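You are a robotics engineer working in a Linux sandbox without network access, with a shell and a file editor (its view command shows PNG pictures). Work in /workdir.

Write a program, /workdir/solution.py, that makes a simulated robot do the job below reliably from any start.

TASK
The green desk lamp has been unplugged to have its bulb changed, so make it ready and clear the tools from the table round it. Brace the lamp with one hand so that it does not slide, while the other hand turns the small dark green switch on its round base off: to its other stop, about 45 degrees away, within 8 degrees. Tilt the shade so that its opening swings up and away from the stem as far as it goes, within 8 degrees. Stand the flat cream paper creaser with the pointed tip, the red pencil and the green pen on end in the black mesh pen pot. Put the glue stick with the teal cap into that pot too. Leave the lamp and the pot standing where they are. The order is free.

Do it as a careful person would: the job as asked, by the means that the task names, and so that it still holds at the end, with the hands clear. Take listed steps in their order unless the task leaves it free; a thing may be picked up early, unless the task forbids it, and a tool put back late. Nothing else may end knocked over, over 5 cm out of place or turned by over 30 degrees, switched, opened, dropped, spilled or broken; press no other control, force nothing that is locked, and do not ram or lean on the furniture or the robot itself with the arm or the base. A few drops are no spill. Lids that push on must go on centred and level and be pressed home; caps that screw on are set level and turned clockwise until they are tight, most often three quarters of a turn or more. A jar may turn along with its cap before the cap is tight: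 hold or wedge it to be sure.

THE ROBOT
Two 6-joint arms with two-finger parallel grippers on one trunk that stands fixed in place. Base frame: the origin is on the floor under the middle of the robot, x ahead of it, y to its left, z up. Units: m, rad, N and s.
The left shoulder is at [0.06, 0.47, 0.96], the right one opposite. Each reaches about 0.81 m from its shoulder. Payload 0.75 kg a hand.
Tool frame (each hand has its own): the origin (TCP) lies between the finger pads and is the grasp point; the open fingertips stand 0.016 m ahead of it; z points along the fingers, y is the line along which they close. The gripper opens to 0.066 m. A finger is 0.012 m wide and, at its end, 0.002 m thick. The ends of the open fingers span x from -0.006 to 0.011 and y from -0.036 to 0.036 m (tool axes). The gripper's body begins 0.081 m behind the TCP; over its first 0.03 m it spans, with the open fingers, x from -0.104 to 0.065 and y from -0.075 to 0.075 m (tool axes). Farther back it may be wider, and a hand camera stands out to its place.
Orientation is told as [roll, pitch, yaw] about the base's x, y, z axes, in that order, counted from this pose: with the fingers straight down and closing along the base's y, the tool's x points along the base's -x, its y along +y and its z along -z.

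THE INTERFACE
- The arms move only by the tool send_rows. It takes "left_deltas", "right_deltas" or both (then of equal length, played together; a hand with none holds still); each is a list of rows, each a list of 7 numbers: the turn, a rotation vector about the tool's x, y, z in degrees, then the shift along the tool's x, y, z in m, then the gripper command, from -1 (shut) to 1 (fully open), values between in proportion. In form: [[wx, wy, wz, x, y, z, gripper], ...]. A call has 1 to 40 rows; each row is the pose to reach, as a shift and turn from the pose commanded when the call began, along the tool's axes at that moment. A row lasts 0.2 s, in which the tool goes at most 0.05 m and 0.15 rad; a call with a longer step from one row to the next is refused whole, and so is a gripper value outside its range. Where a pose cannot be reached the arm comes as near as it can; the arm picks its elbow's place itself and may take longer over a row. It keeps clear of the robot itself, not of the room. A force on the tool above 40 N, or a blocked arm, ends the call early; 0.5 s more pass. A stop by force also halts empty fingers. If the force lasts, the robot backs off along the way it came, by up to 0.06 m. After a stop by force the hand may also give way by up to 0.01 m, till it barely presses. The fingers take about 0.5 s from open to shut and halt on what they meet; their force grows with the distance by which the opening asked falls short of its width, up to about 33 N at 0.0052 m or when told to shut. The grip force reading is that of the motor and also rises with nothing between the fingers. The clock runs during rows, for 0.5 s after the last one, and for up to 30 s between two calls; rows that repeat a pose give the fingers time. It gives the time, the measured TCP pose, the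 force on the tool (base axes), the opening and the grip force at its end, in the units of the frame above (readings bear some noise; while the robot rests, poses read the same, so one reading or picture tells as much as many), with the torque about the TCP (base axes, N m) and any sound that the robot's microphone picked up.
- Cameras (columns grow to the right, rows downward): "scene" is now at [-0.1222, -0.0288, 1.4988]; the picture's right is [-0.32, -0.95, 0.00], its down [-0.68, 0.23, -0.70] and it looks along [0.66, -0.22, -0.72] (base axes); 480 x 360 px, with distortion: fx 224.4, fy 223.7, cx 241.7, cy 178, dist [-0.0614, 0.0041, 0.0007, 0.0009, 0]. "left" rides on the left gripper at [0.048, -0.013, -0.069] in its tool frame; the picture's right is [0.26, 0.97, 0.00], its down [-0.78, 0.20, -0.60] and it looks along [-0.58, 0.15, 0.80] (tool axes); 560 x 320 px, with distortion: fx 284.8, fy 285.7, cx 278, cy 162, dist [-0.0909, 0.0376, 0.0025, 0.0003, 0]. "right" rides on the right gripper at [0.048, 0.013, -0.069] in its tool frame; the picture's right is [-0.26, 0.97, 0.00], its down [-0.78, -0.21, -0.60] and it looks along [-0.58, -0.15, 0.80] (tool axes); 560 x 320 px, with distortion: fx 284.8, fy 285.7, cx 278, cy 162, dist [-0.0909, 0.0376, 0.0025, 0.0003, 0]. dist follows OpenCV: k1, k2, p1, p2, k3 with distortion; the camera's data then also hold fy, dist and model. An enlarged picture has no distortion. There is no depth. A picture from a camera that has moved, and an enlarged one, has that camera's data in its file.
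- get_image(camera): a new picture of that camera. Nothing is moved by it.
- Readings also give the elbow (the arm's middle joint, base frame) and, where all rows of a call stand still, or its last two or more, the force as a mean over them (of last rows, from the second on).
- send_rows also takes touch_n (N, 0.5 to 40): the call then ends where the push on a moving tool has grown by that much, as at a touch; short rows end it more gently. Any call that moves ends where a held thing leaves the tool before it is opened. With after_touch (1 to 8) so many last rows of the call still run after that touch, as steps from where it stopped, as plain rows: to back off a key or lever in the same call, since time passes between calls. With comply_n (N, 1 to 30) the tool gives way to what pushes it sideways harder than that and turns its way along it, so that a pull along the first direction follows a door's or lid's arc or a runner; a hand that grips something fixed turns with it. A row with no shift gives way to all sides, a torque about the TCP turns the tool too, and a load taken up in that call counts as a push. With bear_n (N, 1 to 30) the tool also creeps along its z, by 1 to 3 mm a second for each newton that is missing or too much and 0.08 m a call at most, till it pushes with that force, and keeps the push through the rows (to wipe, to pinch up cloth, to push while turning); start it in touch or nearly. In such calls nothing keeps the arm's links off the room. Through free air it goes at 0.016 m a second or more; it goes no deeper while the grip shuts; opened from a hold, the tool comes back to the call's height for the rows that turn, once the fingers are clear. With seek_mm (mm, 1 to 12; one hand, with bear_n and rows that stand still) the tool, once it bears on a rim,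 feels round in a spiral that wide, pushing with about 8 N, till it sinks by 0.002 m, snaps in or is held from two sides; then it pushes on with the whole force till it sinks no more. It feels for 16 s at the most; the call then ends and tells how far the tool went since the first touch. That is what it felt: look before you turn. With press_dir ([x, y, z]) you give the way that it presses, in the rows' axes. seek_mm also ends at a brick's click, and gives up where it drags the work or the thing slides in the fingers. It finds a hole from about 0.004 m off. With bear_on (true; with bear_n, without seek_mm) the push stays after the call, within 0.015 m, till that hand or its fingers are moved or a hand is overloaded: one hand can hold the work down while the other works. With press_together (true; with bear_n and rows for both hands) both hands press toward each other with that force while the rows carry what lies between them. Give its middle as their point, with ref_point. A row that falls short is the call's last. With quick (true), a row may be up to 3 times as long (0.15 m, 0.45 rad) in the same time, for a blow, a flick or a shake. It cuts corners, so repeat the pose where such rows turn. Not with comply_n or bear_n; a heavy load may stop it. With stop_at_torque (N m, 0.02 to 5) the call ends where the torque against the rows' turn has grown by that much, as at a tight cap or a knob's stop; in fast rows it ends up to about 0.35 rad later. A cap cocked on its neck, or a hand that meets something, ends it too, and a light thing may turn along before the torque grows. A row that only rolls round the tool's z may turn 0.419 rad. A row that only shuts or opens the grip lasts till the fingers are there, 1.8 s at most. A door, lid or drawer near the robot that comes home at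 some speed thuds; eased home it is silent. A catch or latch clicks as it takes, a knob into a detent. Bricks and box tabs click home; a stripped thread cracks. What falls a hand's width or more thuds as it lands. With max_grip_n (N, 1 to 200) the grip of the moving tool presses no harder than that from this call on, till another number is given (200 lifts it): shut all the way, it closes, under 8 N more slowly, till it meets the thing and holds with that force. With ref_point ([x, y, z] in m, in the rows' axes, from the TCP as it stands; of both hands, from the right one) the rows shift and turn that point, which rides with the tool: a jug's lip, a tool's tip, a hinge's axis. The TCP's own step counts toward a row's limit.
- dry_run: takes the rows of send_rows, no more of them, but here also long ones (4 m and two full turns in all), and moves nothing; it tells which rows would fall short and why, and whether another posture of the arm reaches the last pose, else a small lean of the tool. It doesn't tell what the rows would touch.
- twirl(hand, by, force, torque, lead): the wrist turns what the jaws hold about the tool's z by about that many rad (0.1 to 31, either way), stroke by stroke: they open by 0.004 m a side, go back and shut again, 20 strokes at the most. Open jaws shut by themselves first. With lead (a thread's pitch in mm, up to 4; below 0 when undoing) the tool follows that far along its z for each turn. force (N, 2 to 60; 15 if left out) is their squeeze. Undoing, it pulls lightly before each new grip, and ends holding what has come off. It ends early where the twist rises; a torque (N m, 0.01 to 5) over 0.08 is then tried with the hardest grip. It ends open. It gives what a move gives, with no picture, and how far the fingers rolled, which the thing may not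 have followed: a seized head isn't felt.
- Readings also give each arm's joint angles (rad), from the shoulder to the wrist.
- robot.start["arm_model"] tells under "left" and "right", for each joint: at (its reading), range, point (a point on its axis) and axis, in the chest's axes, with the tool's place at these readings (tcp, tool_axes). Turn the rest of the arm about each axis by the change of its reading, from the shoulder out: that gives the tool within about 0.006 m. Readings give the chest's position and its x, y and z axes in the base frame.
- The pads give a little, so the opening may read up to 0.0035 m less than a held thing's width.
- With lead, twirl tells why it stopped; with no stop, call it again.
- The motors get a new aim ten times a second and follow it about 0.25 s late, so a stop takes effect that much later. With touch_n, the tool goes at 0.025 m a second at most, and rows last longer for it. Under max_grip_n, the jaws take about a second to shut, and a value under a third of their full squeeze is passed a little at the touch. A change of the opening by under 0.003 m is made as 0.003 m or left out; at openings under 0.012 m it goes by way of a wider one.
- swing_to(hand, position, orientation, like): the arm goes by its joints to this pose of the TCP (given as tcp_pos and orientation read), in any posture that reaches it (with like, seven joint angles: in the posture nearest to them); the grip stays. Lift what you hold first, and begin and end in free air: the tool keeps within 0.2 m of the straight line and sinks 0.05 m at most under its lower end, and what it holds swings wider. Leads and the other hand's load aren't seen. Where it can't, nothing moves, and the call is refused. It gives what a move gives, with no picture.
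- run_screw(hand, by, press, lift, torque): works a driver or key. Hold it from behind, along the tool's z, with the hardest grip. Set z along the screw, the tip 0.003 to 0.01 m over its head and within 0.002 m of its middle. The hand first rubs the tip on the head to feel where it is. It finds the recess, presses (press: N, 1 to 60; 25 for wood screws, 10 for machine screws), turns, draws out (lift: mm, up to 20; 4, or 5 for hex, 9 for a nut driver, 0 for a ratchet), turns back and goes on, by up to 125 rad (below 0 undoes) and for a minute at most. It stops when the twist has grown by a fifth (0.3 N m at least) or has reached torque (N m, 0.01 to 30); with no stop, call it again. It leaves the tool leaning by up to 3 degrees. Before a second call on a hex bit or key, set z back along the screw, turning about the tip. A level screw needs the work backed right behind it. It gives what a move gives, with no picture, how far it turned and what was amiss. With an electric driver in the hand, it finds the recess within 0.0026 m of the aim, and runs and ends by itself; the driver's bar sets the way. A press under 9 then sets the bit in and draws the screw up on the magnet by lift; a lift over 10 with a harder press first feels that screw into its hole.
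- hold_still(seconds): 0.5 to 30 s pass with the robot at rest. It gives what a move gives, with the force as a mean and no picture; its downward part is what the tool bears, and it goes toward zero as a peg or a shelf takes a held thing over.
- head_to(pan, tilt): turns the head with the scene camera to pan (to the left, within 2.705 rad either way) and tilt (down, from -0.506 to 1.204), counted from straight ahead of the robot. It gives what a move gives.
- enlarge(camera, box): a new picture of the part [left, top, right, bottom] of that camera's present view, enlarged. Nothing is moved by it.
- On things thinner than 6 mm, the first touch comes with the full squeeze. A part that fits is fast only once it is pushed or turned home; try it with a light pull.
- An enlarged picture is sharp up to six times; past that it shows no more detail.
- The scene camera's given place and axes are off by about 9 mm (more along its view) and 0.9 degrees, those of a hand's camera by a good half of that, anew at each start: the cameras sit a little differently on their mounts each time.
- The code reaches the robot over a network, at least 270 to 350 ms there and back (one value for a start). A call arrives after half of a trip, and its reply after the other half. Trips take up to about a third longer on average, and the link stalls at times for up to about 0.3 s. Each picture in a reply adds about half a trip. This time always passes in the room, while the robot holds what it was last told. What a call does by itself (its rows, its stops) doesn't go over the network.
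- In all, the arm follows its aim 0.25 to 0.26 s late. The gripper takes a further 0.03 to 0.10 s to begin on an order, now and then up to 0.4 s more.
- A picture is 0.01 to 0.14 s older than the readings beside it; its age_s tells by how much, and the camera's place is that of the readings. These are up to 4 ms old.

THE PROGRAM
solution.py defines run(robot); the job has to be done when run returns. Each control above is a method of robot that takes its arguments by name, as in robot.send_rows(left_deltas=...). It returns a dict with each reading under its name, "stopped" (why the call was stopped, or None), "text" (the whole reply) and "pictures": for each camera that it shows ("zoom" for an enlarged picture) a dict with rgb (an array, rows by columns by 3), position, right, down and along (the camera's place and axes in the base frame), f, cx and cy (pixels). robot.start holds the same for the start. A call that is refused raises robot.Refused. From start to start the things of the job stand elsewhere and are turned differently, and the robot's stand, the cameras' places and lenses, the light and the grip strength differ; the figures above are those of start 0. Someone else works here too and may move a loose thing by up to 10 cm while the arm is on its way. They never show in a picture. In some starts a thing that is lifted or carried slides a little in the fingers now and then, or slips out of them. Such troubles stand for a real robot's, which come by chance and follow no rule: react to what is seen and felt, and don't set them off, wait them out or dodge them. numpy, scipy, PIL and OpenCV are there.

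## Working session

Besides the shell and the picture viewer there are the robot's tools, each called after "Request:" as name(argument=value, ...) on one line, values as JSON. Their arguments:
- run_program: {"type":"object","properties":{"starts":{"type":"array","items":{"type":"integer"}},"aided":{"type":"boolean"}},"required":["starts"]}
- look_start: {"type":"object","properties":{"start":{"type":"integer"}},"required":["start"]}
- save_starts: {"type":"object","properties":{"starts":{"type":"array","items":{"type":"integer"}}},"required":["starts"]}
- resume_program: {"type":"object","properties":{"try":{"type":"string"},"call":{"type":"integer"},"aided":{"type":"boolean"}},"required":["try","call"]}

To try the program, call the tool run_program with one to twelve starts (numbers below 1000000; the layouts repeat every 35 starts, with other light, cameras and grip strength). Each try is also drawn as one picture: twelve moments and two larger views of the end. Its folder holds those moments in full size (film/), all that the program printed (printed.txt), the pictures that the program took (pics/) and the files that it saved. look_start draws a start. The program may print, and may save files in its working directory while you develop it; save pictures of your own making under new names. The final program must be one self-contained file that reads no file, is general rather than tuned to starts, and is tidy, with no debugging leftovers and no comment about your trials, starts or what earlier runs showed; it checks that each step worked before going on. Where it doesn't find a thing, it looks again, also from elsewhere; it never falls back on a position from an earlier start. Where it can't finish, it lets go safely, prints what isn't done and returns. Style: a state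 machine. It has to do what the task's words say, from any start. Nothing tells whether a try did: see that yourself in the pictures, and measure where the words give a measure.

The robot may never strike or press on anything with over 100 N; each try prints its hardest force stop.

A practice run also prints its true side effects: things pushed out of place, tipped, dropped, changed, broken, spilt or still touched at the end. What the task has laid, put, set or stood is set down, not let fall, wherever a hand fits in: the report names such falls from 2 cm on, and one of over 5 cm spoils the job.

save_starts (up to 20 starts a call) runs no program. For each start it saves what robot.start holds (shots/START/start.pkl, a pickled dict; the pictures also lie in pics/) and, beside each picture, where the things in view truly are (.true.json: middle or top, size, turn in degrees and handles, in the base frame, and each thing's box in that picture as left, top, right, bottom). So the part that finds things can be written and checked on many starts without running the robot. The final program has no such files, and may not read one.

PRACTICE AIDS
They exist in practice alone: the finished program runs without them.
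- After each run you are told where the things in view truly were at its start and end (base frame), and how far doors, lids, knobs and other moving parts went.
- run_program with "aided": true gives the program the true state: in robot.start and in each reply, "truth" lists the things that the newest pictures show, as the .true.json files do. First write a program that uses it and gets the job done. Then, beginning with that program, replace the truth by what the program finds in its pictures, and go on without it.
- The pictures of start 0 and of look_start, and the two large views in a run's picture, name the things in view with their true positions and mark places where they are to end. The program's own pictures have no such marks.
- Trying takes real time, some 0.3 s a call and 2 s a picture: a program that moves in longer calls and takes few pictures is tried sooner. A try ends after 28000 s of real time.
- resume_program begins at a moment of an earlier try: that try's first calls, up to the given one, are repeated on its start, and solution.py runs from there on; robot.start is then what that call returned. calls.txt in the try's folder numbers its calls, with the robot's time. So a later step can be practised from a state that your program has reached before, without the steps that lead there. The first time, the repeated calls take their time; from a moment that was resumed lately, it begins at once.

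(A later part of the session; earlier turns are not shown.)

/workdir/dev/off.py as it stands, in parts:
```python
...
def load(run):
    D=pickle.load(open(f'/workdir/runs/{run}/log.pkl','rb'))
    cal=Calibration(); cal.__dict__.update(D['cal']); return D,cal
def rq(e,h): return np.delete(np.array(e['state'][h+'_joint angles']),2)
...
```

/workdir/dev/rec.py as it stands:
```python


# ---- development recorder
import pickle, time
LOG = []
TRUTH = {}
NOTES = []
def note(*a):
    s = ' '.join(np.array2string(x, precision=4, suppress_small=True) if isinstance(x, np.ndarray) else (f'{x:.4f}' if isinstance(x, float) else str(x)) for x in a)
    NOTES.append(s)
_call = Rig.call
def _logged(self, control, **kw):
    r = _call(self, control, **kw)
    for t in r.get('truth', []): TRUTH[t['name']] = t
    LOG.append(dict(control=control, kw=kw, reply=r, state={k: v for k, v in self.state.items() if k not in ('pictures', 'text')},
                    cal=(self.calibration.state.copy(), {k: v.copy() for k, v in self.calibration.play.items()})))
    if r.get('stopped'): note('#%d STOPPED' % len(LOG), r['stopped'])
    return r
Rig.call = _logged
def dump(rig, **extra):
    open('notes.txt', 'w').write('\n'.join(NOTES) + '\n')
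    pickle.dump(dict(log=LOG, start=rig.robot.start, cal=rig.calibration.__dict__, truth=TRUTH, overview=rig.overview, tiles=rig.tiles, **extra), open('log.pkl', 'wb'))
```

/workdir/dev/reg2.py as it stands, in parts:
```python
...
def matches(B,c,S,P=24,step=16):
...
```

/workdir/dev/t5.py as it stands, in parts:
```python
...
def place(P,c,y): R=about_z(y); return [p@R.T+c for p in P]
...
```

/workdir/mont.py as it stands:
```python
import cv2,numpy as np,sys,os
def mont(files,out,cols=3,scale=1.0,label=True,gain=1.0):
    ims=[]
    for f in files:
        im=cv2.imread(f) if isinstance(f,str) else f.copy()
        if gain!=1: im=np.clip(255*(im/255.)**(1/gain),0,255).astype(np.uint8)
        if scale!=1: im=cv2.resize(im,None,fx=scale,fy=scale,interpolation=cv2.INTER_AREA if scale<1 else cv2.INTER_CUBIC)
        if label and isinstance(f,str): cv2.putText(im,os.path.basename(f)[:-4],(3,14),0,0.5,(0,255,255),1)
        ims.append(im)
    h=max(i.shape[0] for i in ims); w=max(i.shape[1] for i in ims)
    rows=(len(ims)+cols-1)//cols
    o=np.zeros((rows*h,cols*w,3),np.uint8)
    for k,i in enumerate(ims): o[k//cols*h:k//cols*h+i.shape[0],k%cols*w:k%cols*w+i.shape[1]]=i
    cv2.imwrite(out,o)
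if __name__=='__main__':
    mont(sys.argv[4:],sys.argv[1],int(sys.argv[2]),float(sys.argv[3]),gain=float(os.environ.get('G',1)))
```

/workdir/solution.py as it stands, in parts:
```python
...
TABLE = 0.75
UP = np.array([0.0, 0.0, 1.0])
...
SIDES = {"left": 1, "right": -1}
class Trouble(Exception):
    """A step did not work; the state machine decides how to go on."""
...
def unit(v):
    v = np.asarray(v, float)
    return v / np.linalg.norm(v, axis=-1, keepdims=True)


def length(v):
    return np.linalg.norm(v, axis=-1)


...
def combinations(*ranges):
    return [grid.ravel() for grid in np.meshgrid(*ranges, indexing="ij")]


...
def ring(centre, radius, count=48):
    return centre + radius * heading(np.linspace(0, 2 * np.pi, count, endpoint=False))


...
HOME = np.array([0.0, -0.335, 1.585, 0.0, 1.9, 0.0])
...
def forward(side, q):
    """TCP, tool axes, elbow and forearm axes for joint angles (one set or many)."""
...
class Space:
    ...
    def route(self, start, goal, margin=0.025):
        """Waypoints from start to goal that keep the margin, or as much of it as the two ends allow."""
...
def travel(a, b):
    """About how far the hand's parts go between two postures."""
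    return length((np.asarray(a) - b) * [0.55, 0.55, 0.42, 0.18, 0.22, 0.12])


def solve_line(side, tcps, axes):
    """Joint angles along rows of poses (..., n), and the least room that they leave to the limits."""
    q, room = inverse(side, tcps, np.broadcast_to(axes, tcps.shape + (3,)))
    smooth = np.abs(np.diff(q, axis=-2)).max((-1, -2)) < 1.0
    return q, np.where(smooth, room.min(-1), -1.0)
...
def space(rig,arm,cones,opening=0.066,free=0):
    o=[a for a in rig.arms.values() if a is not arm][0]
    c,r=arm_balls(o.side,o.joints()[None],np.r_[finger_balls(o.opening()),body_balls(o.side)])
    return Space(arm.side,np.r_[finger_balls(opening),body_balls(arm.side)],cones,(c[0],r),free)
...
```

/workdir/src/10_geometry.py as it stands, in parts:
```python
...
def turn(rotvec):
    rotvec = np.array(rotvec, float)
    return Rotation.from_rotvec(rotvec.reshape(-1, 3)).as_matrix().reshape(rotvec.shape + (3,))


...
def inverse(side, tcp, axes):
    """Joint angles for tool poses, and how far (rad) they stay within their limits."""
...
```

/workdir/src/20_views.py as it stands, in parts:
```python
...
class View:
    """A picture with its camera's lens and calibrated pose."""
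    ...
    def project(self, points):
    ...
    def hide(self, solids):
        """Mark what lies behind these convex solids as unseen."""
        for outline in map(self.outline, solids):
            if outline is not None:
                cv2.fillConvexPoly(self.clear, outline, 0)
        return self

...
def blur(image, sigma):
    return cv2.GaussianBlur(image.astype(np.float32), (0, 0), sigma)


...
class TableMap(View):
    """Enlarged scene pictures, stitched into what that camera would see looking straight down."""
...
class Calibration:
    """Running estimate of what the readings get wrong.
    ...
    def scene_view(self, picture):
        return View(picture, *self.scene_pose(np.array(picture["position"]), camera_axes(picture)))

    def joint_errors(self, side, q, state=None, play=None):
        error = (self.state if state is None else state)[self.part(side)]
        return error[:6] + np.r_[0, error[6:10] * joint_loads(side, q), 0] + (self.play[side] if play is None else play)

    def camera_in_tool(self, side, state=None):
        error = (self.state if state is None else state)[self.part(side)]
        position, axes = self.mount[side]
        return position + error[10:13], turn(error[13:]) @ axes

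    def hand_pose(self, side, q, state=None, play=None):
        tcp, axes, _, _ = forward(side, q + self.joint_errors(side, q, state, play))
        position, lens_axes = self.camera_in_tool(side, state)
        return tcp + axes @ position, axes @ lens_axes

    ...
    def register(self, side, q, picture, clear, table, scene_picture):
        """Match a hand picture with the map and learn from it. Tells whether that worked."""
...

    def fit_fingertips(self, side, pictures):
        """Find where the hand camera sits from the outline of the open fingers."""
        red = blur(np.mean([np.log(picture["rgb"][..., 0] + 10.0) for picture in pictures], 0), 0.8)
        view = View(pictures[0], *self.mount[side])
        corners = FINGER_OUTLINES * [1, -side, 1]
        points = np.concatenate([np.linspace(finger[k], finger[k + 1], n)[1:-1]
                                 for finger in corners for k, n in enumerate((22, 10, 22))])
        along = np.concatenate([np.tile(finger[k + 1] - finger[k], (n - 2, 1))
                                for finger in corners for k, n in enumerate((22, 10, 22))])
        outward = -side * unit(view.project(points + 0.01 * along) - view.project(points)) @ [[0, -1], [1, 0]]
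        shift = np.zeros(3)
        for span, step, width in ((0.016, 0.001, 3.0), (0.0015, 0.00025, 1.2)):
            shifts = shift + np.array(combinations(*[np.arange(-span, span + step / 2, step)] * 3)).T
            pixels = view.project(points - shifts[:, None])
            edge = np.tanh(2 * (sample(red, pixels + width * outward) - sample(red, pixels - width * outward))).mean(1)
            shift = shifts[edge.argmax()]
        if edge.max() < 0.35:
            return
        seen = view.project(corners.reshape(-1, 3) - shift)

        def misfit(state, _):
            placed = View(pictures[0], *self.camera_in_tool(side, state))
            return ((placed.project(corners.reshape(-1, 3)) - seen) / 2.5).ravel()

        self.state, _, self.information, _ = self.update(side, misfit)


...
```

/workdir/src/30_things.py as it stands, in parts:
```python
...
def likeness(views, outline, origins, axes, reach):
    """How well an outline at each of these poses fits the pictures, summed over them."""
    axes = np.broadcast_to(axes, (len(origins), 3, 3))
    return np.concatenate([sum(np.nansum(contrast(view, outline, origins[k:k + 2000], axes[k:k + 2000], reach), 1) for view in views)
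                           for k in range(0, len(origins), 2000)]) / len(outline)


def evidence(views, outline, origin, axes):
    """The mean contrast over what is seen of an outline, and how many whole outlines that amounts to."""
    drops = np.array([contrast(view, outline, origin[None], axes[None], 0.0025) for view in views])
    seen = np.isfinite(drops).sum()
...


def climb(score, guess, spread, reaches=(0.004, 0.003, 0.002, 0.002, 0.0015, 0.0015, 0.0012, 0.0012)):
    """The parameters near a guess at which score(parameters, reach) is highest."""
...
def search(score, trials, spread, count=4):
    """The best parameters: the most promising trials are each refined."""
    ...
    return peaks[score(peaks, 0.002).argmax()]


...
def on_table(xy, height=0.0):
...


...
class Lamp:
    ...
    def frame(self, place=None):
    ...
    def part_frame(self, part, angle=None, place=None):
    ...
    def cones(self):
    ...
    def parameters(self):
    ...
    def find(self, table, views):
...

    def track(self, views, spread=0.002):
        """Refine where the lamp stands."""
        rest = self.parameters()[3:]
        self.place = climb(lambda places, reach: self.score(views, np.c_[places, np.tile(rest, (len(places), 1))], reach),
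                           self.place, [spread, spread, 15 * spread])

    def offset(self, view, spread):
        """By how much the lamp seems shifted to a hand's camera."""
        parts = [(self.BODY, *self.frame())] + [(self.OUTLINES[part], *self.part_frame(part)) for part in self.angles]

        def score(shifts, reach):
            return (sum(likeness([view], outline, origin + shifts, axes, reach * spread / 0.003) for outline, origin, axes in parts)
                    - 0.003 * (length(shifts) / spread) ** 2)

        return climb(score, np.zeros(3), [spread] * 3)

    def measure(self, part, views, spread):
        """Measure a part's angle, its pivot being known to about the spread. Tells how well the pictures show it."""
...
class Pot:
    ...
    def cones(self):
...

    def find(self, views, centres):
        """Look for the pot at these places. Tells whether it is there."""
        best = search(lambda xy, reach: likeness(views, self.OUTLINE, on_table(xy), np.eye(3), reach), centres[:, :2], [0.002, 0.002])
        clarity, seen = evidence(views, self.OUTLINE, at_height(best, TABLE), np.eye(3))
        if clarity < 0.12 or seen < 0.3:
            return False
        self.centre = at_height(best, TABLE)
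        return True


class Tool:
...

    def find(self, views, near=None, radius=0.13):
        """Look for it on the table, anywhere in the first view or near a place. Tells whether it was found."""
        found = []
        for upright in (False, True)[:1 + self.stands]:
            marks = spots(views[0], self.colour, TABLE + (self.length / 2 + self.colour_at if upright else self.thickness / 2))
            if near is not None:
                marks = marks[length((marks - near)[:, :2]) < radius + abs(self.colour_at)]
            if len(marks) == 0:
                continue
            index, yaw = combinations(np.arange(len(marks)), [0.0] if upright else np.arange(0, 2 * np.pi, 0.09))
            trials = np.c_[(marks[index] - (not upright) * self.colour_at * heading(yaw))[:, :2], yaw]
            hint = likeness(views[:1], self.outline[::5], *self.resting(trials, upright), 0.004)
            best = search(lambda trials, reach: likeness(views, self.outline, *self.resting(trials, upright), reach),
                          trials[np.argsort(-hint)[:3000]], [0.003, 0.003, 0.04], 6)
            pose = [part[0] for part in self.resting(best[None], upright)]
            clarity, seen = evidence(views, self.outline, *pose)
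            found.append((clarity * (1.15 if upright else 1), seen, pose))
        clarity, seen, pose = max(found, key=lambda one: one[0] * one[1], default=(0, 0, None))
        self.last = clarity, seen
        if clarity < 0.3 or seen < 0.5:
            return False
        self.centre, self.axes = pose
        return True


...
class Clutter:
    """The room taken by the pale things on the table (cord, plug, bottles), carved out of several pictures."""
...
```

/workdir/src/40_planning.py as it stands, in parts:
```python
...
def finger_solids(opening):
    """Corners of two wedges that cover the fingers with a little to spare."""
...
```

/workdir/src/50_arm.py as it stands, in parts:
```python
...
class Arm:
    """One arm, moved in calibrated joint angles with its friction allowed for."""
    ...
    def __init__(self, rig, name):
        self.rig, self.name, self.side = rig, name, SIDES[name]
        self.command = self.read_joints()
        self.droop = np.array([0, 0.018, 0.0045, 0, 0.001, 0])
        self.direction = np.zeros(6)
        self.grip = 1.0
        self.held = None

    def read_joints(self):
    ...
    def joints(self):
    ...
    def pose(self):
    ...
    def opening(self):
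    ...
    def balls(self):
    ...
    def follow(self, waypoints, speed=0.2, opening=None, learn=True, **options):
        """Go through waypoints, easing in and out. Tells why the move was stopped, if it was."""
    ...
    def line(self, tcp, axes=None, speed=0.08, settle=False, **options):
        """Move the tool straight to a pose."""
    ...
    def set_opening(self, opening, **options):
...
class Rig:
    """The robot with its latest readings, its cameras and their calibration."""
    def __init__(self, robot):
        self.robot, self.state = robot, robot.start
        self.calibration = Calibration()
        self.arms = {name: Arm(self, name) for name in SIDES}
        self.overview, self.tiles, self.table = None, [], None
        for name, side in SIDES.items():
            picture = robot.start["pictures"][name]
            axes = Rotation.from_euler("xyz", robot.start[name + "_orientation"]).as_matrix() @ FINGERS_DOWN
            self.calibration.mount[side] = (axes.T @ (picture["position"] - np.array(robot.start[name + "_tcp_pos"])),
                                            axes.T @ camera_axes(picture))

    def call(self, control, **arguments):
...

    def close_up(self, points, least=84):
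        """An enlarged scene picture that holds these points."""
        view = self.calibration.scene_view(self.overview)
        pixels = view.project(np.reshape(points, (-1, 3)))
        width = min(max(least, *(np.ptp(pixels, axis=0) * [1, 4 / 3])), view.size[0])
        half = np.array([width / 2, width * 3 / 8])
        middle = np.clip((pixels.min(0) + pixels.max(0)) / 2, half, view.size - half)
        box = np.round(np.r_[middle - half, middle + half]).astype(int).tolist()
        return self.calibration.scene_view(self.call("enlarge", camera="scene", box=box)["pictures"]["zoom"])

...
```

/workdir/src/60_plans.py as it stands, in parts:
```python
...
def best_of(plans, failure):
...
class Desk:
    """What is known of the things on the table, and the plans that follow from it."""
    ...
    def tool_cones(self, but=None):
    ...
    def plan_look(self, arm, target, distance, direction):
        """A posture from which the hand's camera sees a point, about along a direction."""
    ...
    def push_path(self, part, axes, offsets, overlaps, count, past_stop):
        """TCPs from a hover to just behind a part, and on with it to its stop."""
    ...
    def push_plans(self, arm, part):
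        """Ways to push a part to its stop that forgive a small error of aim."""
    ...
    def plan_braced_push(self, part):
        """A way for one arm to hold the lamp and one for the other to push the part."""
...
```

```bash
cd /workdir; python3 - <<'EOF'
s=open('src/50_arm.py').read()
a=s.index("    def close_up(self")
s=s[:a]+'''    def arm_solids(self, arms):
        corners = unit(np.array(combinations(*[[-1, 0, 1]] * 3)).T + 1e-9)
        return [centre + 1.05 * radius * corners for arm in arms for centre, radius in zip(*arm.balls())]

    def close_up(self, points, least=84):
        """An enlarged scene picture that holds these points."""
        view = self.calibration.scene_view(self.overview)
        pixels = view.project(np.reshape(points, (-1, 3)))
        width = min(max(least, *(np.ptp(pixels, axis=0) * [1, 4 / 3])), view.size[0])
        half = np.array([width / 2, width * 3 / 8])
        middle = np.clip((pixels.min(0) + pixels.max(0)) / 2, half, view.size - half)
        box = np.round(np.r_[middle - half, middle + half]).astype(int).tolist()
        picture = self.call("enlarge", camera="scene", box=box)["pictures"]["zoom"]
        return self.calibration.scene_view(picture).hide(self.arm_solids(self.arms.values()))

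    def tiles(self, xs, ys):
        """Enlarged pictures of the table between these lines."""
        return [self.close_up([(x, y, TABLE) for x in depth for y in (width[0] - 0.015, width[1] + 0.015)])
                for depth in zip(xs, xs[1:]) for width in zip(ys, ys[1:])]

    def map_table(self):
        self.call("head_to", pan=0.0, tilt=0.85)
        self.overview = self.picture("scene")
        self.table = TableMap(self.tiles([0.19, 0.44, 0.8], [-0.53, -0.26, 0.01, 0.28, 0.55]))

    def hand_look(self, arm):
        """A hand picture; where it shows enough of the table, it also refines the calibration."""
        picture, q = self.picture(arm.name), arm.read_joints()
        clear = View(picture, *self.calibration.camera_in_tool(arm.side)).hide(finger_solids(arm.opening())).clear
        self.calibration.register(arm.side, q, picture, clear, self.table, self.overview)
        others = [other for other in self.arms.values() if other is not arm]
        return View(picture, *self.calibration.hand_pose(arm.side, q), clear).hide(self.arm_solids(others))
'''
s=s.replace("        self.overview, self.tiles, self.table = None, [], None\n","        self.overview, self.table = None, None\n")
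s=s.replace("        self.held = None\n","        self.engaged = False\n")
open('src/50_arm.py','w').write(s)

s=open('src/30_things.py').read()
a=s.index("    def track(self, views"); b=s.index("    def offset(self")
s=s[:a]+'''    def track(self, views):
        """Refine where the lamp stands. Tells whether it is still about there."""
        start, spread = self.parameters(), np.array([0.003, 0.003, 0.03])

        def score(places, reach):
            trials = np.c_[places, np.tile(start[3:], (len(places), 1))]
            return self.score(views, trials, reach) - 0.01 * length((places - start[:3]) / spread) ** 2

        self.place = climb(score, self.place, spread)
        clarity, seen = evidence(views, self.BODY[:80], *self.frame())
        return clarity > 0.3 or seen < 0.2

'''+s[b:]
s=s.replace("def find(self, views, near=None, radius=0.13):","def find(self, views):").replace('''Look for it on the table, anywhere in the first view or near a place.''','''Look for it on the table, wherever the first view shows its colour.''')
s=s.replace('''            if near is not None:
                marks = marks[length((marks - near)[:, :2]) < radius + abs(self.colour_at)]
''','')
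s=s.replace("        self.last = clarity, seen\n","")
s=s.replace('''    def find(self, views, centres):
        """Look for the pot at these places. Tells whether it is there."""
        best = search(lambda xy, reach: likeness(views, self.OUTLINE, on_table(xy), np.eye(3), reach), centres[:, :2], [0.002, 0.002])
''','''    def find(self, views, around, extent):
        """Look for the pot within a square. Tells whether it is there."""
        centres = around[:2] + np.array(combinations(*[np.arange(-extent, extent, 0.004)] * 2)).T
        centres = centres[likeness(views[:1], self.OUTLINE[::4], on_table(centres), np.eye(3), 0.004).argsort()[-3000:]]
        best = search(lambda xy, reach: likeness(views, self.OUTLINE, on_table(xy), np.eye(3), reach), centres, [0.002, 0.002])
''')
open('src/30_things.py','w').write(s)
EOF
cat > src/70_job.py <<'EOF'


# ---------------------------------------------------------------- the job

class Job:
    """The state machine. Each state is a method that returns the next state, or None at the end."""

    def __init__(self, robot):
        self.rig = Rig(robot)
        self.desk = Desk(self.rig)
        self.lamp, self.pot, self.arms = self.desk.lamp, self.desk.pot, self.desk.arms
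        self.plan = None

    def go(self, arm, q, space=None, speed=0.25):
        """Move through free air."""
        stopped = arm.follow((space or self.desk.space(arm)).route(arm.joints(), q), speed)
        if stopped:
            raise Trouble(f"the {arm.name} arm was stopped: {stopped}")

    def withdraw(self, arm):
        """Take the empty hand away from what it worked on, and out of the scene camera's view."""
        if arm.engaged:
            tcp, axes = arm.pose()
            arm.line(tcp - HOVER * axes[:, 2])
            arm.engaged = False
        if travel(arm.joints(), HOME) > 0.05:
            self.go(arm, HOME)

    def survey(self, hand_views=()):
        """Find again whatever stands or lies on the table."""
        table = TableMap(self.rig.tiles([0.17, 0.72], [-0.5, 0.0, 0.5]))
        if not self.lamp.place.any() or not self.lamp.track([table, *hand_views]):
            if not self.lamp.find(table, [self.rig.calibration.scene_view(self.rig.overview), *hand_views]):
                raise Trouble("the lamp is not to be seen")
        if not self.pot.find([table], np.array([0.45, 0.0]), 0.5):
            raise Trouble("the pot is not to be seen")
        for tool in self.desk.tools:
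            if not tool.find([table]):
                tool.centre = None
        return table

    def calibrate(self):
        for arm in self.arms:
            arm.follow([arm.joints(), HOME])
        self.rig.map_table()
        self.survey()
        looks = []
        for arm in self.arms:
            base = self.lamp.frame()[0]
            for target, direction in (((0.36, 0.32 * arm.side, TABLE), (0.15, 0, -1)), (base + (0, 0.07 * arm.side, 0), (-0.1, -0.8 * arm.side, -1)),
                                      (base + (-0.07, 0.05 * arm.side, 0), (0.7, -0.2 * arm.side, -1))):
                self.go(arm, self.desk.plan_look(arm, np.array(target), 0.3, direction).q[0])
                if not self.rig.calibration.matches[arm.side]:
                    self.rig.calibration.fit_fingertips(arm.side, self.rig.picture(arm.name))
                view = self.rig.hand_look(arm)
                looks.append((view, arm.side, arm.read_joints(), self.rig.calibration.play[arm.side]))
            self.withdraw(arm)
        views = [View(view.picture, *self.rig.calibration.hand_pose(side, q, play=play), view.clear) for view, side, q, play in looks]
        table = self.survey(views)
        known = self.lamp.cones() + self.pot.cones() + self.desk.tool_cones()
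        self.desk.clutter = Clutter([table] + views, known, self.lamp.frame()[0])

    def sight_lamp(self, arm, part):
        """Look at the lamp from close by. Gives the views, and by how much it seems shifted to that hand."""
        before = self.lamp.place.copy()
        hand = self.rig.hand_look(arm)
        base = self.rig.close_up(ring(self.lamp.frame()[0] + 0.02 * UP, 0.11))
        if not self.lamp.track([base] + [hand] * (part == "switch")) or length((self.lamp.place - before)[:2]) > 0.012:
            raise Trouble("the lamp has been moved")
        scene = base if part == "switch" else self.rig.close_up(ring(self.lamp.part_frame(part)[0] - 0.05 * UP, 0.13))
        return [scene, hand], self.lamp.offset(hand, 0.002 if part == "switch" else 0.005)

    def brace(self, brace):
        holder, planned = brace.arm, self.lamp.frame()[0]
        holder.set_opening(0.045)
        self.go(holder, brace.q[0])
        shift = self.sight_lamp(holder, "switch")[1]
        holder.engaged = True
        holder.line(brace.tcps[-1] + shift + self.lamp.frame()[0] - planned, brace.axes, settle=True)
        holder.set_opening(0.0)
        if not 0.005 < holder.opening() < 0.018:
            raise Trouble("the fingers missed the stem")

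    def push(self, push, part):
        arm = push.arm
        arm.set_opening(0.0)
        self.go(arm, push.q[0])
        shift = self.sight_lamp(arm, part)[1]
        tcps = self.desk.push_path(part, push.axes[None], push.offsets[None], push.overlaps[None], 7, PUSHES[part][2])[0][0] + shift
        q, room = solve_line(arm.side, tcps, push.axes)
        arm.engaged = True
        arm.line(tcps[1], push.axes, settle=True)
        arm.follow(np.r_[[arm.joints()], q[2:]], 0.03, learn=False)
        arm.line(tcps[-1] - 2.5 * PUSHES[part][1] * unit(tcps[-1] - tcps[-2]), push.axes, learn=False)
        arm.line(tcps[-2] - HOVER * push.axes[:, 2], push.axes)
        arm.engaged = False
        return tcps
EOF
python3 - <<'EOF'
s=open('/workdir/src/20_views.py').read()
s=s.replace("def fit_fingertips(self, side, pictures):","def fit_fingertips(self, side, picture):").replace('''blur(np.mean([np.log(picture["rgb"][..., 0] + 10.0) for picture in pictures], 0), 0.8)''','''blur(np.log(picture["rgb"][..., 0] + 10.0), 0.8)''').replace("pictures[0]","picture")
open('/workdir/src/20_views.py','w').write(s)
s=open('/workdir/dev/rec.py').read()
s=s[:s.index("def dump")]+'''def dump(rig, **extra):
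    open('notes.txt', 'w').write('\\n'.join(NOTES) + '\\n')
    pickle.dump(dict(log=LOG, start=rig.robot.start, cal=rig.calibration.__dict__, truth=TRUTH, overview=rig.overview, **extra), open('log.pkl', 'wb'))
_reg = Calibration.register
def _register(self, side, q, *a):
    b = forward(side, q + self.joint_errors(side, q))[0]; ok = _reg(self, side, q, *a)
    note('#%d look' % len(LOG), side, ok, (forward(side, q + self.joint_errors(side, q))[0] - b) * 1000); return ok
Calibration.register = _register
_follow = Arm.follow
def _flw(self, w, *a, **k):
    r = _follow(self, w, *a, **k)
    note('#%d %s miss' % (len(LOG), self.name[0]), ((self.pose()[0] - forward(self.side, np.array(w)[-1])[0]) * 1000).round(1), 'F', self.rig.state[self.name + '_ft_force'], 'op', self.opening()); return r
Arm.follow = _flw
'''
open('/workdir/dev/rec.py','w').write(s)
EOF
cat > dev/e5.py <<'EOF'
def run(robot):
    job=Job(robot); rig=job.rig; L=job.lamp
    def tr(n): return TRUTH.get(n,{}).get('now')
    try:
        job.calibrate(); note('lamp',L.parameters(),TRUTH.get('green desk lamp'))
        p=job.desk.plan_braced_push('switch'); note('plan',p.merit,p.push.arm.name,p.push.offsets,p.push.overlaps)
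        job.brace(p.brace); note('stem',p.brace.arm.opening())
        job.push(p.push,'switch')
        views,shift=job.sight_lamp(p.push.arm,'switch'); e=L.measure('switch',views,0.002); note('switch',np.degrees(L.angles['switch']),e,tr('lamp switch'),shift)
        p.brace.arm.set_opening(0.045)
        for a in (p.push.arm,p.brace.arm): job.withdraw(a)
        job.survey(); note('lamp',L.parameters(),TRUTH.get('green desk lamp'))
        p=best_of([x for a in job.arms for x in job.desk.push_plans(a,'shade')],'no'); note('plan',p.merit,p.arm.name,p.offsets)
        job.push(p,'shade')
        L.angles['shade']=0.
        views,shift=job.sight_lamp(p.arm,'shade'); e=L.measure('shade',views,0.005); note('shade',np.degrees(L.angles['shade']),e,tr('lamp shade'),shift)
        job.withdraw(p.arm)
        v=rig.close_up(ring(L.part_frame('shade')[0]-.05*UP,.13)); e=L.measure('shade',[v],0.005); note('shade',np.degrees(L.angles['shade']),e,tr('lamp shade'))
    finally: dump(rig)
EOF
cat src/*.py dev/rec.py dev/e5.py > solution.py
```

```text
(no output)
```

Request:
run_program(starts=[3], aided=true)

```text
start 3: the program crashed; ended at 19 s after 14 calls; force stops 0; side effects: none; picture: runs/008_start3/film.png
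truly, at the start (base frame, m): green desk lamp middle [0.506, -0.047, 0.939], turned -2.0 degrees; lamp switch middle [0.436, -0.062, 0.79], turned to 45.0 degrees (shut 0.0, open 45.0); lamp shade middle [0.524, -0.086, 1.063], turned to 0.0 degrees (shut -35.0, open 20.0); bone folder middle [0.485, -0.286, 0.752], turned -107.0 degrees; pen pot middle [0.496, 0.248, 0.799], turned 10.0 degrees; pencil middle [0.299, 0.256, 0.754], turned 87.0 degrees; pen middle [0.383, 0.096, 0.755], turned -28.0 degrees; glue stick middle [0.337, -0.059, 0.798], turned -98.0 degrees
truly, at the end (base frame, m): green desk lamp middle [0.506, -0.047, 0.939], turned -2.0 degrees; lamp switch middle [0.436, -0.062, 0.79], turned to 45.0 degrees (shut 0.0, open 45.0); lamp shade middle [0.524, -0.086, 1.063], turned to 0.0 degrees (shut -35.0, open 20.0); bone folder middle [0.485, -0.286, 0.752], turned -107.0 degrees; pen pot middle [0.496, 0.248, 0.799], turned 10.0 degrees; pencil middle [0.299, 0.256, 0.754], turned 87.0 degrees; pen middle [0.383, 0.096, 0.755], turned -28.0 degrees; glue stick middle [0.337, -0.059, 0.798], turned -98.0 degrees
truly, parts that move: lamp switch turns from 0 (shut) to 45 (open) degrees: 45 at the start, 45 to 45 on the way, 45 at the end; lamp shade turns from -35 (shut) to 20 (open) degrees: 0 at the start, 0 to 0 on the way, 0 at the end
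Traceback (most recent call last):
  File "solution.py", line 1447, in run
    job.calibrate(); note('lamp',L.parameters(),TRUTH.get('green desk lamp'))
    ~~~~~~~~~~~~~^^
  File "solution.py", line 1365, in calibrate
    self.go(arm, self.desk.plan_look(arm, np.array(target), 0.3, direction).q[0])
                 ~~~~~~~~~~~~~~~~~~~^^^^^^^^^^^^^^^^^^^^^^^^^^^^^^^^^^^^^^^
  File "solution.py", line 1187, in plan_look
    q, merits = judge(arm.side, tcps[:, None], ATTITUDES[:, None], [self.space(arm)], 5 * rays @ unit(direction) - strain, 400)
                ~~~~~^^^^^^^^^^^^^^^^^^^^^^^^^^^^^^^^^^^^^^^^^^^^^^^^^^^^^^^^^^^^^^^^^^^^^^^^^^^^^^^^^^^^^^^^^^^^^^^^^^^^^^^^^^
  File "solution.py", line 942, in judge
    q, room = solve_line(side, tcps, axes)
              ~~~~~~~~~~^^^^^^^^^^^^^^^^^^
  File "solution.py", line 930, in solve_line
    smooth = np.abs(np.diff(q, axis=-2)).max((-1, -2)) < 1.0
             ~~~~~~~~~~~~~~~~~~~~~~~~~~~~~~~^^^^^^^^^^
ValueError: zero-size array to reduction operation maximum which has no identity
```

```bash
cd /workdir; sed -i 's/\.max((-1, -2)) < 1.0/.max((-1, -2), initial=0) < 1.0/' src/40_planning.py; cat src/*.py dev/rec.py dev/e5.py > solution.py
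```

```text
(no output)
```

Request:
run_program(starts=[3], aided=true)

```text
start 3: the program crashed; ended at 208 s after 75 calls; force stops 0; side effects: none; picture: runs/009_start3/film.png
truly, at the start (base frame, m): green desk lamp middle [0.506, -0.047, 0.939], turned -2.0 degrees; lamp switch middle [0.436, -0.062, 0.79], turned to 45.0 degrees (shut 0.0, open 45.0); lamp shade middle [0.524, -0.086, 1.063], turned to 0.0 degrees (shut -35.0, open 20.0); bone folder middle [0.485, -0.286, 0.752], turned -107.0 degrees; pen pot middle [0.496, 0.248, 0.799], turned 10.0 degrees; pencil middle [0.299, 0.256, 0.754], turned 87.0 degrees; pen middle [0.383, 0.096, 0.755], turned -28.0 degrees; glue stick middle [0.337, -0.059, 0.798], turned -98.0 degrees
truly, at the end (base frame, m): green desk lamp middle [0.504, -0.065, 0.939], turned 10.0 degrees; lamp switch middle [0.435, -0.104, 0.782], turned to -0.0 degrees (shut 0.0, open 45.0); lamp shade middle [0.53, -0.102, 1.064], turned to -2.8 degrees (shut -35.0, open 20.0); bone folder middle [0.485, -0.286, 0.752], turned -107.0 degrees; pen pot middle [0.496, 0.248, 0.799], turned 10.0 degrees; pencil middle [0.299, 0.256, 0.754], turned 87.0 degrees; pen middle [0.383, 0.096, 0.755], turned -28.0 degrees; glue stick middle [0.337, -0.059, 0.798], turned -98.0 degrees; green desk lamp cord middle [0.616, 0.037, 0.763]; eraser middle [0.7, -0.185, 0.756], turned -70.0 degrees; tacky glue bottle middle [0.67, -0.32, 0.815], turned -90.0 degrees; green desk lamp plug middle [0.771, 0.006, 0.771], turned -91.0 degrees
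truly, parts that move: lamp switch turns from 0 (shut) to 45 (open) degrees: 45 at the start, -0 to 45 on the way, -0 at the end; lamp shade turns from -35 (shut) to 20 (open) degrees: 0 at the start, -2.8 to 0.4 on the way, -2.8 at the end; glue gun switch slides from 0 (shut) to 7 (open) mm: 0 at the start, 0 to 0 on the way, 0 at the end
Traceback (most recent call last):
  File "solution.py", line 1458, in run
    views,shift=job.sight_lamp(p.arm,'shade'); e=L.measure('shade',views,0.005); note('shade',np.degrees(L.angles['shade']),e,tr('lamp shade'),shift)
                ~~~~~~~~~~~~~~^^^^^^^^^^^^^^^
  File "solution.py", line 1382, in sight_lamp
    raise Trouble("the lamp has been moved")
<run_path>.Trouble: the lamp has been moved
```

```bash
cd /workdir; cat runs/009_start3/notes.txt | cut -c1-220
```

```text
#1 l miss [-2.  -0.3  5.1] F [11.4, 0.1, 12.7] op 0.0660
#2 r miss [-3.6 -3.4  5. ] F [10.9, 1.3, 10.4] op 0.0660
#15 l miss [ 0.3  0.3 -0.5] F [2.4, -0.1, 5.8] op 0.0660
#17 look 1 True [-6.6231  3.5458  0.3071]
#18 l miss [ 0.9  1.2 -4.3] F [4.8, -1.6, 6.1] op 0.0660
#19 look 1 True [0.9556 0.1998 3.5249]
#20 l miss [-3.9  2.2 -3.6] F [1.2, -0.5, 4.8] op 0.0660
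#21 look 1 True [ 0.7823  0.5214 -0.0518]
#22 l miss [-3.5 -1.3  4.2] F [12.7, -1.6, 9.6] op 0.0660
#23 r miss [-0.8  2.4  0.2] F [3.7, 0.7, 6.2] op 0.0660
#25 look -1 True [-1.3933  1.3579 -0.1249]
#26 r miss [-1.5  1.4 -1.8] F [0.6, 0.9, 5.5] op 0.0660
#27 look -1 True [ 2.975  -3.0125 -0.002 ]
#29 r miss [-0.6 -1.   1.6] F [13.0, 13.2, -0.7] op 0.0660
#30 look -1 True [-0.3064 -0.5688 -0.7551]
#31 r miss [-3.9 -3.9  0.8] F [12.0, 0.9, 8.9] op 0.0660
lamp [ 0.5047 -0.0438 -1.6056  0.6201  0.7854] {'name': 'green desk lamp', 'centre': [0.506, -0.047, 0.939], 'size': [0.171, 0.171, 0.379], 'yaw': -2.0, 'tilt': 0, 'foot_top_z': [0.75, 1.129]}
plan 6.1060 right [0. 0.] 0.0020
#35 l miss [ 2.4  0.4 -8.3] F [-16.3, 11.9, 7.3] op 0.0450
#36 look 1 False [0. 0. 0.]
#38 l miss [ 0.   0.9 -4.1] F [-16.9, 14.2, 7.8] op 0.0450
#39 l miss [-2.5 -2.1  1. ] F [-17.6, 14.2, 7.6] op 0.0450
#40 l miss [ 0.3  0.7 -5.9] F [16.5, -11.9, -7.1] op 0.0450
#41 l miss [-2.7 -0.6 -3.7] F [-5.6, 3.6, -5.2] op 0.0450
stem 0.0090
#44 r miss [-3.6  8.  -2.4] F [-11.5, -10.5, 2.9] op 0.0000
#45 look -1 True [ 0.6373 -2.2513 -0.8854]
#47 r miss [-1.3  2.2 -0.8] F [-11.5, -11.7, 3.1] op 0.0000
#48 r miss [ 1.5 -0.3 -0.7] F [13.5, 12.5, -6.4] op 0.0000
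#49 r miss [ 1.3 -1.3 -1.6] F [14.2, 11.0, -6.3] op 0.0000
#50 r miss [ 1.2 -1.4 -0.8] F [14.7, 12.1, -6.5] op 0.0000
#51 r miss [0.3 1.4 2.7] F [2.3, 5.6, 3.8] op 0.0000
#52 r miss [-2.   0.  -1.2] F [-11.1, -10.3, 1.5] op 0.0000
#53 r miss [-1.9 -0.9 -1.4] F [12.1, 10.5, -6.2] op 0.0000
#54 look -1 True [-1.3969  0.3148  1.7944]
switch 1.9454 1.1664 -0.0000 [-0.0026 -0.002  -0.0035]
#57 r miss [-4.8 -3.7  3.1] F [0.3, 1.4, -8.2] op 0.0000
#58 l miss [ 0.1  2.6 -3.2] F [17.5, -12.2, -11.0] op 0.0450
#59 l miss [-8.  -3.1  5.7] F [12.7, -1.6, 10.4] op 0.0450
lamp [ 0.5017 -0.0433 -1.6058  0.6201  0.034 ] {'name': 'green desk lamp', 'centre': [0.503, -0.047, 0.939], 'size': [0.171, 0.171, 0.379], 'yaw': -2.0, 'tilt': 0, 'foot_top_z': [0.75, 1.129]}
plan 0.6627 right [-0.03  0.  ]
#64 r miss [-5.8  8.9 -1. ] F [2.3, 5.9, 3.0] op 0.0000
#65 look -1 False [0. 0. 0.]
#68 r miss [0.3 2.7 2.8] F [-9.6, -16.4, 2.2] op 0.0000
#69 r miss [0.3 0.  0.1] F [2.7, 4.0, 4.6] op 0.0000
#71 r miss [-2.2  4.2 -5.9] F [6.2, 16.8, -9.3] op 0.0000
#72 r miss [-1.9  1.5  0. ] F [-5.5, -13.6, 4.3] op 0.0000
#73 r miss [-1.1  0.1 -0.2] F [8.6, 13.5, -6.7] op 0.0000
#74 look -1 False [0. 0. 0.]
```

```bash
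cd /workdir; ls runs/009_start3/film runs/009_start3/pics | tr '\n' ' ' | sed 's/[0-9]*_[a-z]*\.json //g'; cd runs/009_start3; G=1.3 python3 ../../mont.py ../../v/a.png 3 0.9 pics/036_left.png pics/045_right.png pics/054_right.png pics/065_right.png pics/067_zoom.png pics/074_right.png; sed -n 66,76p calls.txt | cut -c1-200
```

```text
runs/009_start3/film: 00_0s.png 01_11s.png 02_36s.png 03_52s.png 04_65s.png 05_86s.png 06_106s.png 07_121s.png 08_136s.png 09_154s.png 10_190s.png 11_208s.png  runs/009_start3/pics: 000_left.png 000_right.png 000_scene.png 005_scene.png 006_zoom.png 007_zoom.png 008_zoom.png 009_zoom.png 010_zoom.png 011_zoom.png 012_zoom.png 013_zoom.png 014_zoom.png 016_zoom.png 019_left.png 020_left.png 023_left.png 026_left.png 030_right.png 031_right.png 035_right.png 039_right.png 042_zoom.png 043_zoom.png 048_left.png 049_zoom.png 060_right.png 061_zoom.png 071_right.png 072_zoom.png 079_zoom.png 080_zoom.png 086_right.png 087_zoom.png 088_zoom.png 097_right.png 098_zoom.png 66 184.6 s enlarge
67 185.4 s enlarge
68 188.7 s send_rows
69 190.3 s send_rows
70 199.2 s send_rows
71 201.1 s send_rows
72 203.2 s send_rows
73 206.3 s send_rows
74 206.8 s get_image
75 207.6 s enlarge[ WARN:0@0.022] global loadsave.cpp:275 findDecoder imread_('pics/036_left.png'): can't open/read file: check file path/integrity
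Traceback (most recent call last):
  File "/workdir/runs/009_start3/../../mont.py", line 16, in <module>
    mont(sys.argv[4:],sys.argv[1],int(sys.argv[2]),float(sys.argv[3]),gain=float(os.environ.get('G',1)))
    ~~~~^^^^^^^^^^^^^^^^^^^^^^^^^^^^^^^^^^^^^^^^^^^^^^^^^^^^^^^^^^^^^^^^^^^^^^^^^^^^^^^^^^^^^^^^^^^^^^^^
  File "/workdir/runs/009_start3/../../mont.py", line 6, in mont
    if gain!=1: im=np.clip(255*(im/255.)**(1/gain),0,255).astype(np.uint8)
                                ~~^~~~~
TypeError: unsupported operand type(s) for /: 'NoneType' and 'float'
```

View /workdir/v/a.png

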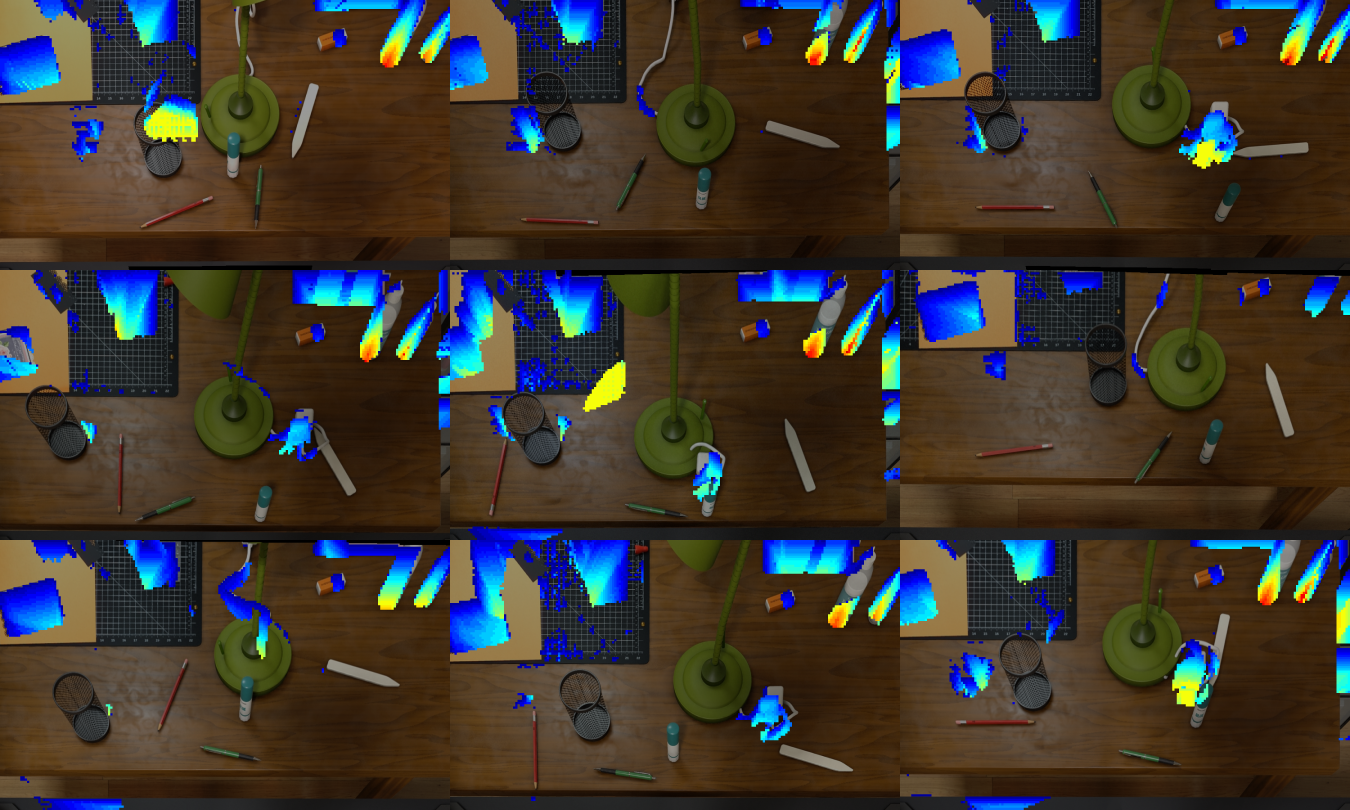

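View /workdir/runs/009_start3/film.png

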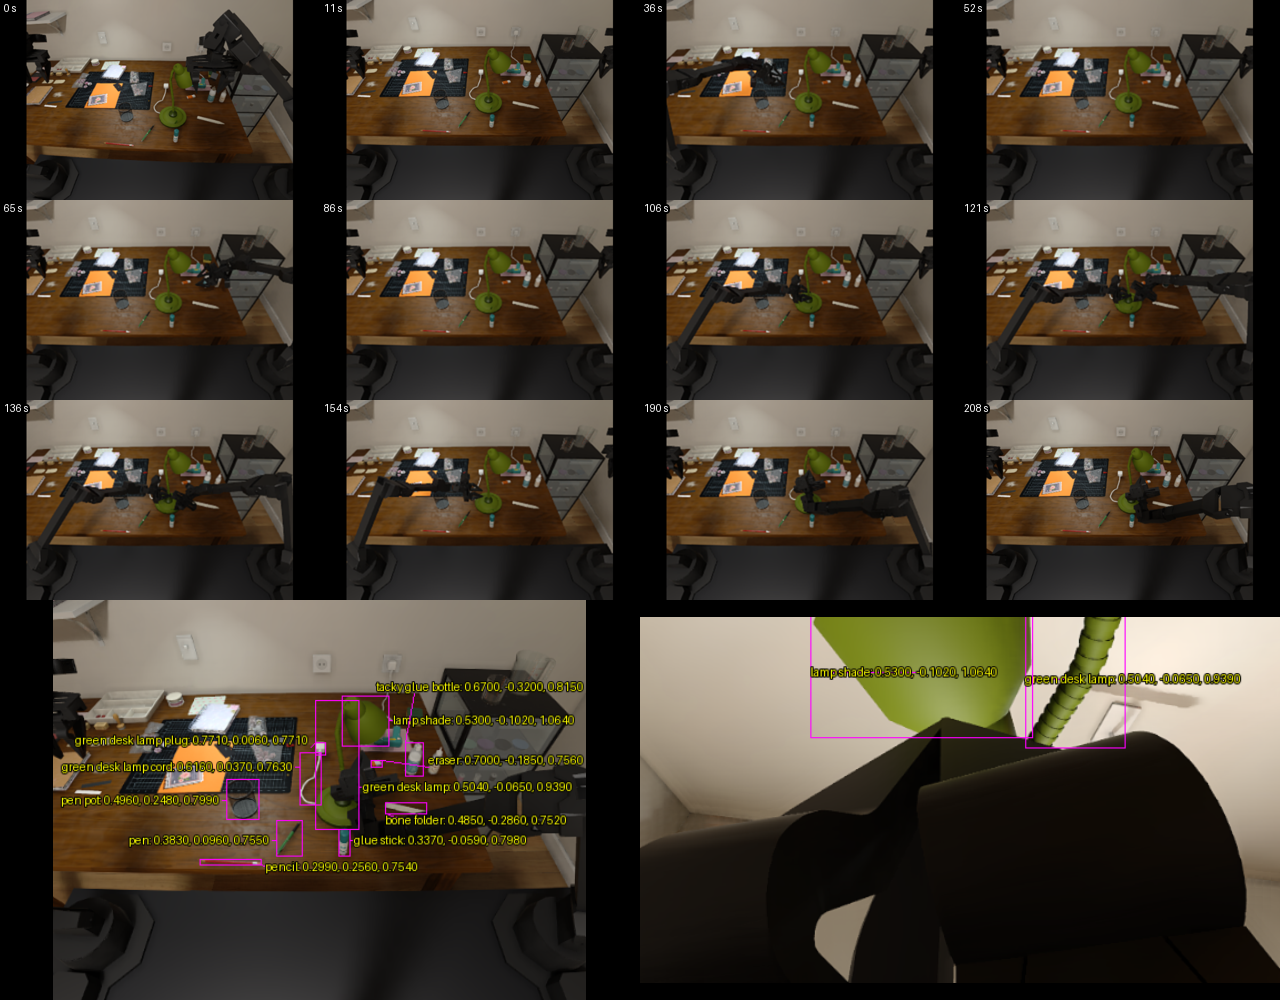

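```bash
cd /workdir; rm -f v/a.png; cat > dev/j1.py <<'EOF'
from off import *
def cmds(D):
    C={h:np.delete(np.array(D['start'][h+'_joint angles']),2) for h in SIDES}; prev=dict(C); out=[]
    for k,e in enumerate(D['log']):
        if e['control']!='send_rows': continue
        for h,s in SIDES.items():
            rows=e['kw'].get(h+'_deltas')
            if rows is None: continue
            p,R=forward(s,C[h])[:2]; rows=np.array(rows); q,_=inverse(s,p+rows[:,3:6]@R.T,R@turn(np.radians(rows[:,:3])))
            out.append((k+1,h,C[h],q,prev[h],rq(e,h))); C[h]=q[-1]; prev[h]=rq(e,h)
    return out
if __name__=='__main__':
    D,cal=load(sys.argv[1])
    for k,h,c0,q,r0,r1 in cmds(D):
        if k>=int(sys.argv[2]) and k<=int(sys.argv[3]): print(k,h[0],len(q),'dcmd',((q[-1]-c0)*1000).round(0),'dq',((r1-r0)*1000).round(0),'q-c',((r1-q[-1])*1000).round(0))
EOF
cd dev; python3 j1.py 009_start3 15 73 | sed 's/\. / /g; s/\.\]/]/g; s/  */ /g'
```

```text
15 l 13 dcmd [ 393 408 296 163 -450 218] dq [ 388 384 297 156 -449 218] q-c [-2 -8 -6 -9 2 -2]
18 l 26 dcmd [ 114 404 -359 678 -712 1600] dq [ 113 412 -363 666 -710 1610] q-c [ -4 -1 -10 -20 4 8]
20 l 31 dcmd [ 452 176 -506 -830 770 -1695] dq [ 456 176 -496 -817 764 -1695] q-c [-0 -1 -1 -7 -1 8]
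22 l 26 dcmd [-967 -981 562 11 378 -161] dq [-965 -964 559 16 376 -169] q-c [ 2 16 -4 -2 -3 0]
23 r 13 dcmd [ 404 408 296 156 -453 242] dq [ 421 388 293 142 -449 246] q-c [ -7 -8 -6 7 7 -10]
26 r 23 dcmd [-106 304 -189 765 -581 1445] dq [ -96 307 -189 759 -579 1449] q-c [ 3 -5 -6 2 9 -6]
28 r 40 dcmd [ 621 -2 -534 -931 230 -2272] dq [ 621 -4 -537 -932 216 -2269] q-c [ 3 -7 -10 1 -5 -4]
29 r 11 dcmd [-145 -51 353 29 249 394] dq [-148 -22 359 33 248 387] q-c [ 0 23 -3 5 -6 -10]
31 r 24 dcmd [-783 -644 67 2 581 269] dq [-807 -658 77 12 579 255] q-c [-24 8 6 15 -8 -24]
34 l 4 dcmd [-0 0 -0 0 0 0] dq [ -2 -10 7 0 3 0] q-c [-0 6 3 -2 0 0]
35 l 31 dcmd [ 595 1245 -221 1703 -1091 -2172] dq [ 590 1244 -224 1683 -1089 -2159] q-c [ -6 5 0 -22 2 13]
38 l 14 dcmd [ 87 130 -228 -35 -74 132] dq [ 89 124 -220 -32 -84 127] q-c [ -4 -1 8 -19 -7 8]
39 l 3 dcmd [ -1 -1 -2 15 25 -22] dq [ 0 4 -12 7 28 -12] q-c [ -3 4 -1 -27 -4 19]
40 l 3 dcmd [ -0 -34 25 2 -27 0] dq [ 0 2 12 11 -26 -7] q-c [ -3 40 -14 -19 -4 11]
41 l 3 dcmd [ 0 -5 -21 -13 23 14] dq [ 0 0 -7 -18 18 16] q-c [ -3 44 -0 -23 -9 13]
42 l 4 dcmd [-0 0 0 0 0 -0] dq [-2 -2 0 0 -2 -2] q-c [ -5 42 -0 -23 -11 11]
43 r 4 dcmd [ 0 0 0 -0 -0 0] dq [-1 -7 5 2 4 0] q-c [-25 1 11 17 -4 -24]
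44 r 25 dcmd [ 710 888 -14 493 -1258 627] dq [ 731 879 -15 491 -1246 639] q-c [ -4 -7 10 14 7 -12]
47 r 10 dcmd [ 30 127 -66 19 -71 -27] dq [ 31 126 -65 12 -72 -16] q-c [-3 -8 10 8 6 -1]
48 r 3 dcmd [-12 -36 21 3 1 0] dq [-7 0 0 2 0 -3] q-c [ 2 28 -11 7 5 -4]
49 r 3 dcmd [ 1 -2 2 1 -0 14] dq [ 0 0 2 -6 0 17] q-c [ 1 30 -11 0 5 -1]
50 r 3 dcmd [ 0 -2 1 -0 0 -24] dq [ 0 -2 1 0 0 -16] q-c [ 1 30 -11 0 5 6]
51 r 25 dcmd [ -15 -12 174 133 -100 -157] dq [ -14 -50 173 147 -98 -176] q-c [ 2 -8 -11 15 8 -13]
52 r 4 dcmd [ 10 -5 -42 -40 38 52] dq [ 4 0 -21 -42 25 56] q-c [-4 -3 10 12 -5 -8]
53 r 12 dcmd [ -46 -187 114 -37 64 16] dq [ -39 -154 98 -37 63 12] q-c [ 2 30 -6 13 -6 -12]
56 l 4 dcmd [ 0 0 0 0 0 -0] dq [ 2 -4 2 7 7 -5] q-c [ -3 38 2 -16 -4 6]
57 r 22 dcmd [-679 -768 -219 -584 1334 -518] dq [-705 -789 -194 -572 1333 -520] q-c [-23 9 19 24 -8 -14]
58 l 15 dcmd [ -81 -150 249 48 78 -131] dq [ -80 -141 236 46 80 -126] q-c [ -1 47 -11 -18 -3 12]
59 l 32 dcmd [ -587 -1199 211 -1722 1064 2188] dq [ -585 -1236 218 -1702 1061 2169] q-c [ 1 11 -4 2 -5 -7]
62 r 4 dcmd [ 0 0 -0 0 0 0] dq [-1 -5 -8 -2 4 -2] q-c [-24 4 11 22 -4 -16]
63 r 40 dcmd [ 1244 986 -374 -1875 -550 1489] dq [ 1267 972 -390 -1890 -541 1507] q-c [ -1 -10 -6 7 5 2]
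64 r 15 dcmd [ -46 81 388 -152 111 490] dq [ -40 89 381 -157 101 481] q-c [ 5 -2 -12 2 -5 -7]
68 r 10 dcmd [-103 9 -121 -40 -122 -65] dq [-107 5 -100 -38 -114 -54] q-c [ 2 -6 9 5 3 4]
69 r 3 dcmd [-0 0 25 12 21 -1] dq [ 0 4 2 8 11 -3] q-c [ 2 -2 -14 1 -6 2]
70 r 40 dcmd [ -62 -236 274 -66 -27 99] dq [ -56 -199 279 -57 -21 89] q-c [ 8 35 -9 10 0 -8]
71 r 5 dcmd [-2 -6 6 -1 -1 1] dq [ 0 -5 4 0 0 0] q-c [ 9 36 -11 11 1 -9]
72 r 6 dcmd [ 23 87 -72 19 26 -20] dq [ 12 45 -53 8 19 -9] q-c [-2 -6 8 0 -6 2]
73 r 11 dcmd [105 -87 162 64 112 54] dq [103 -52 142 65 115 45] q-c [ -4 29 -12 2 -3 -6]
```

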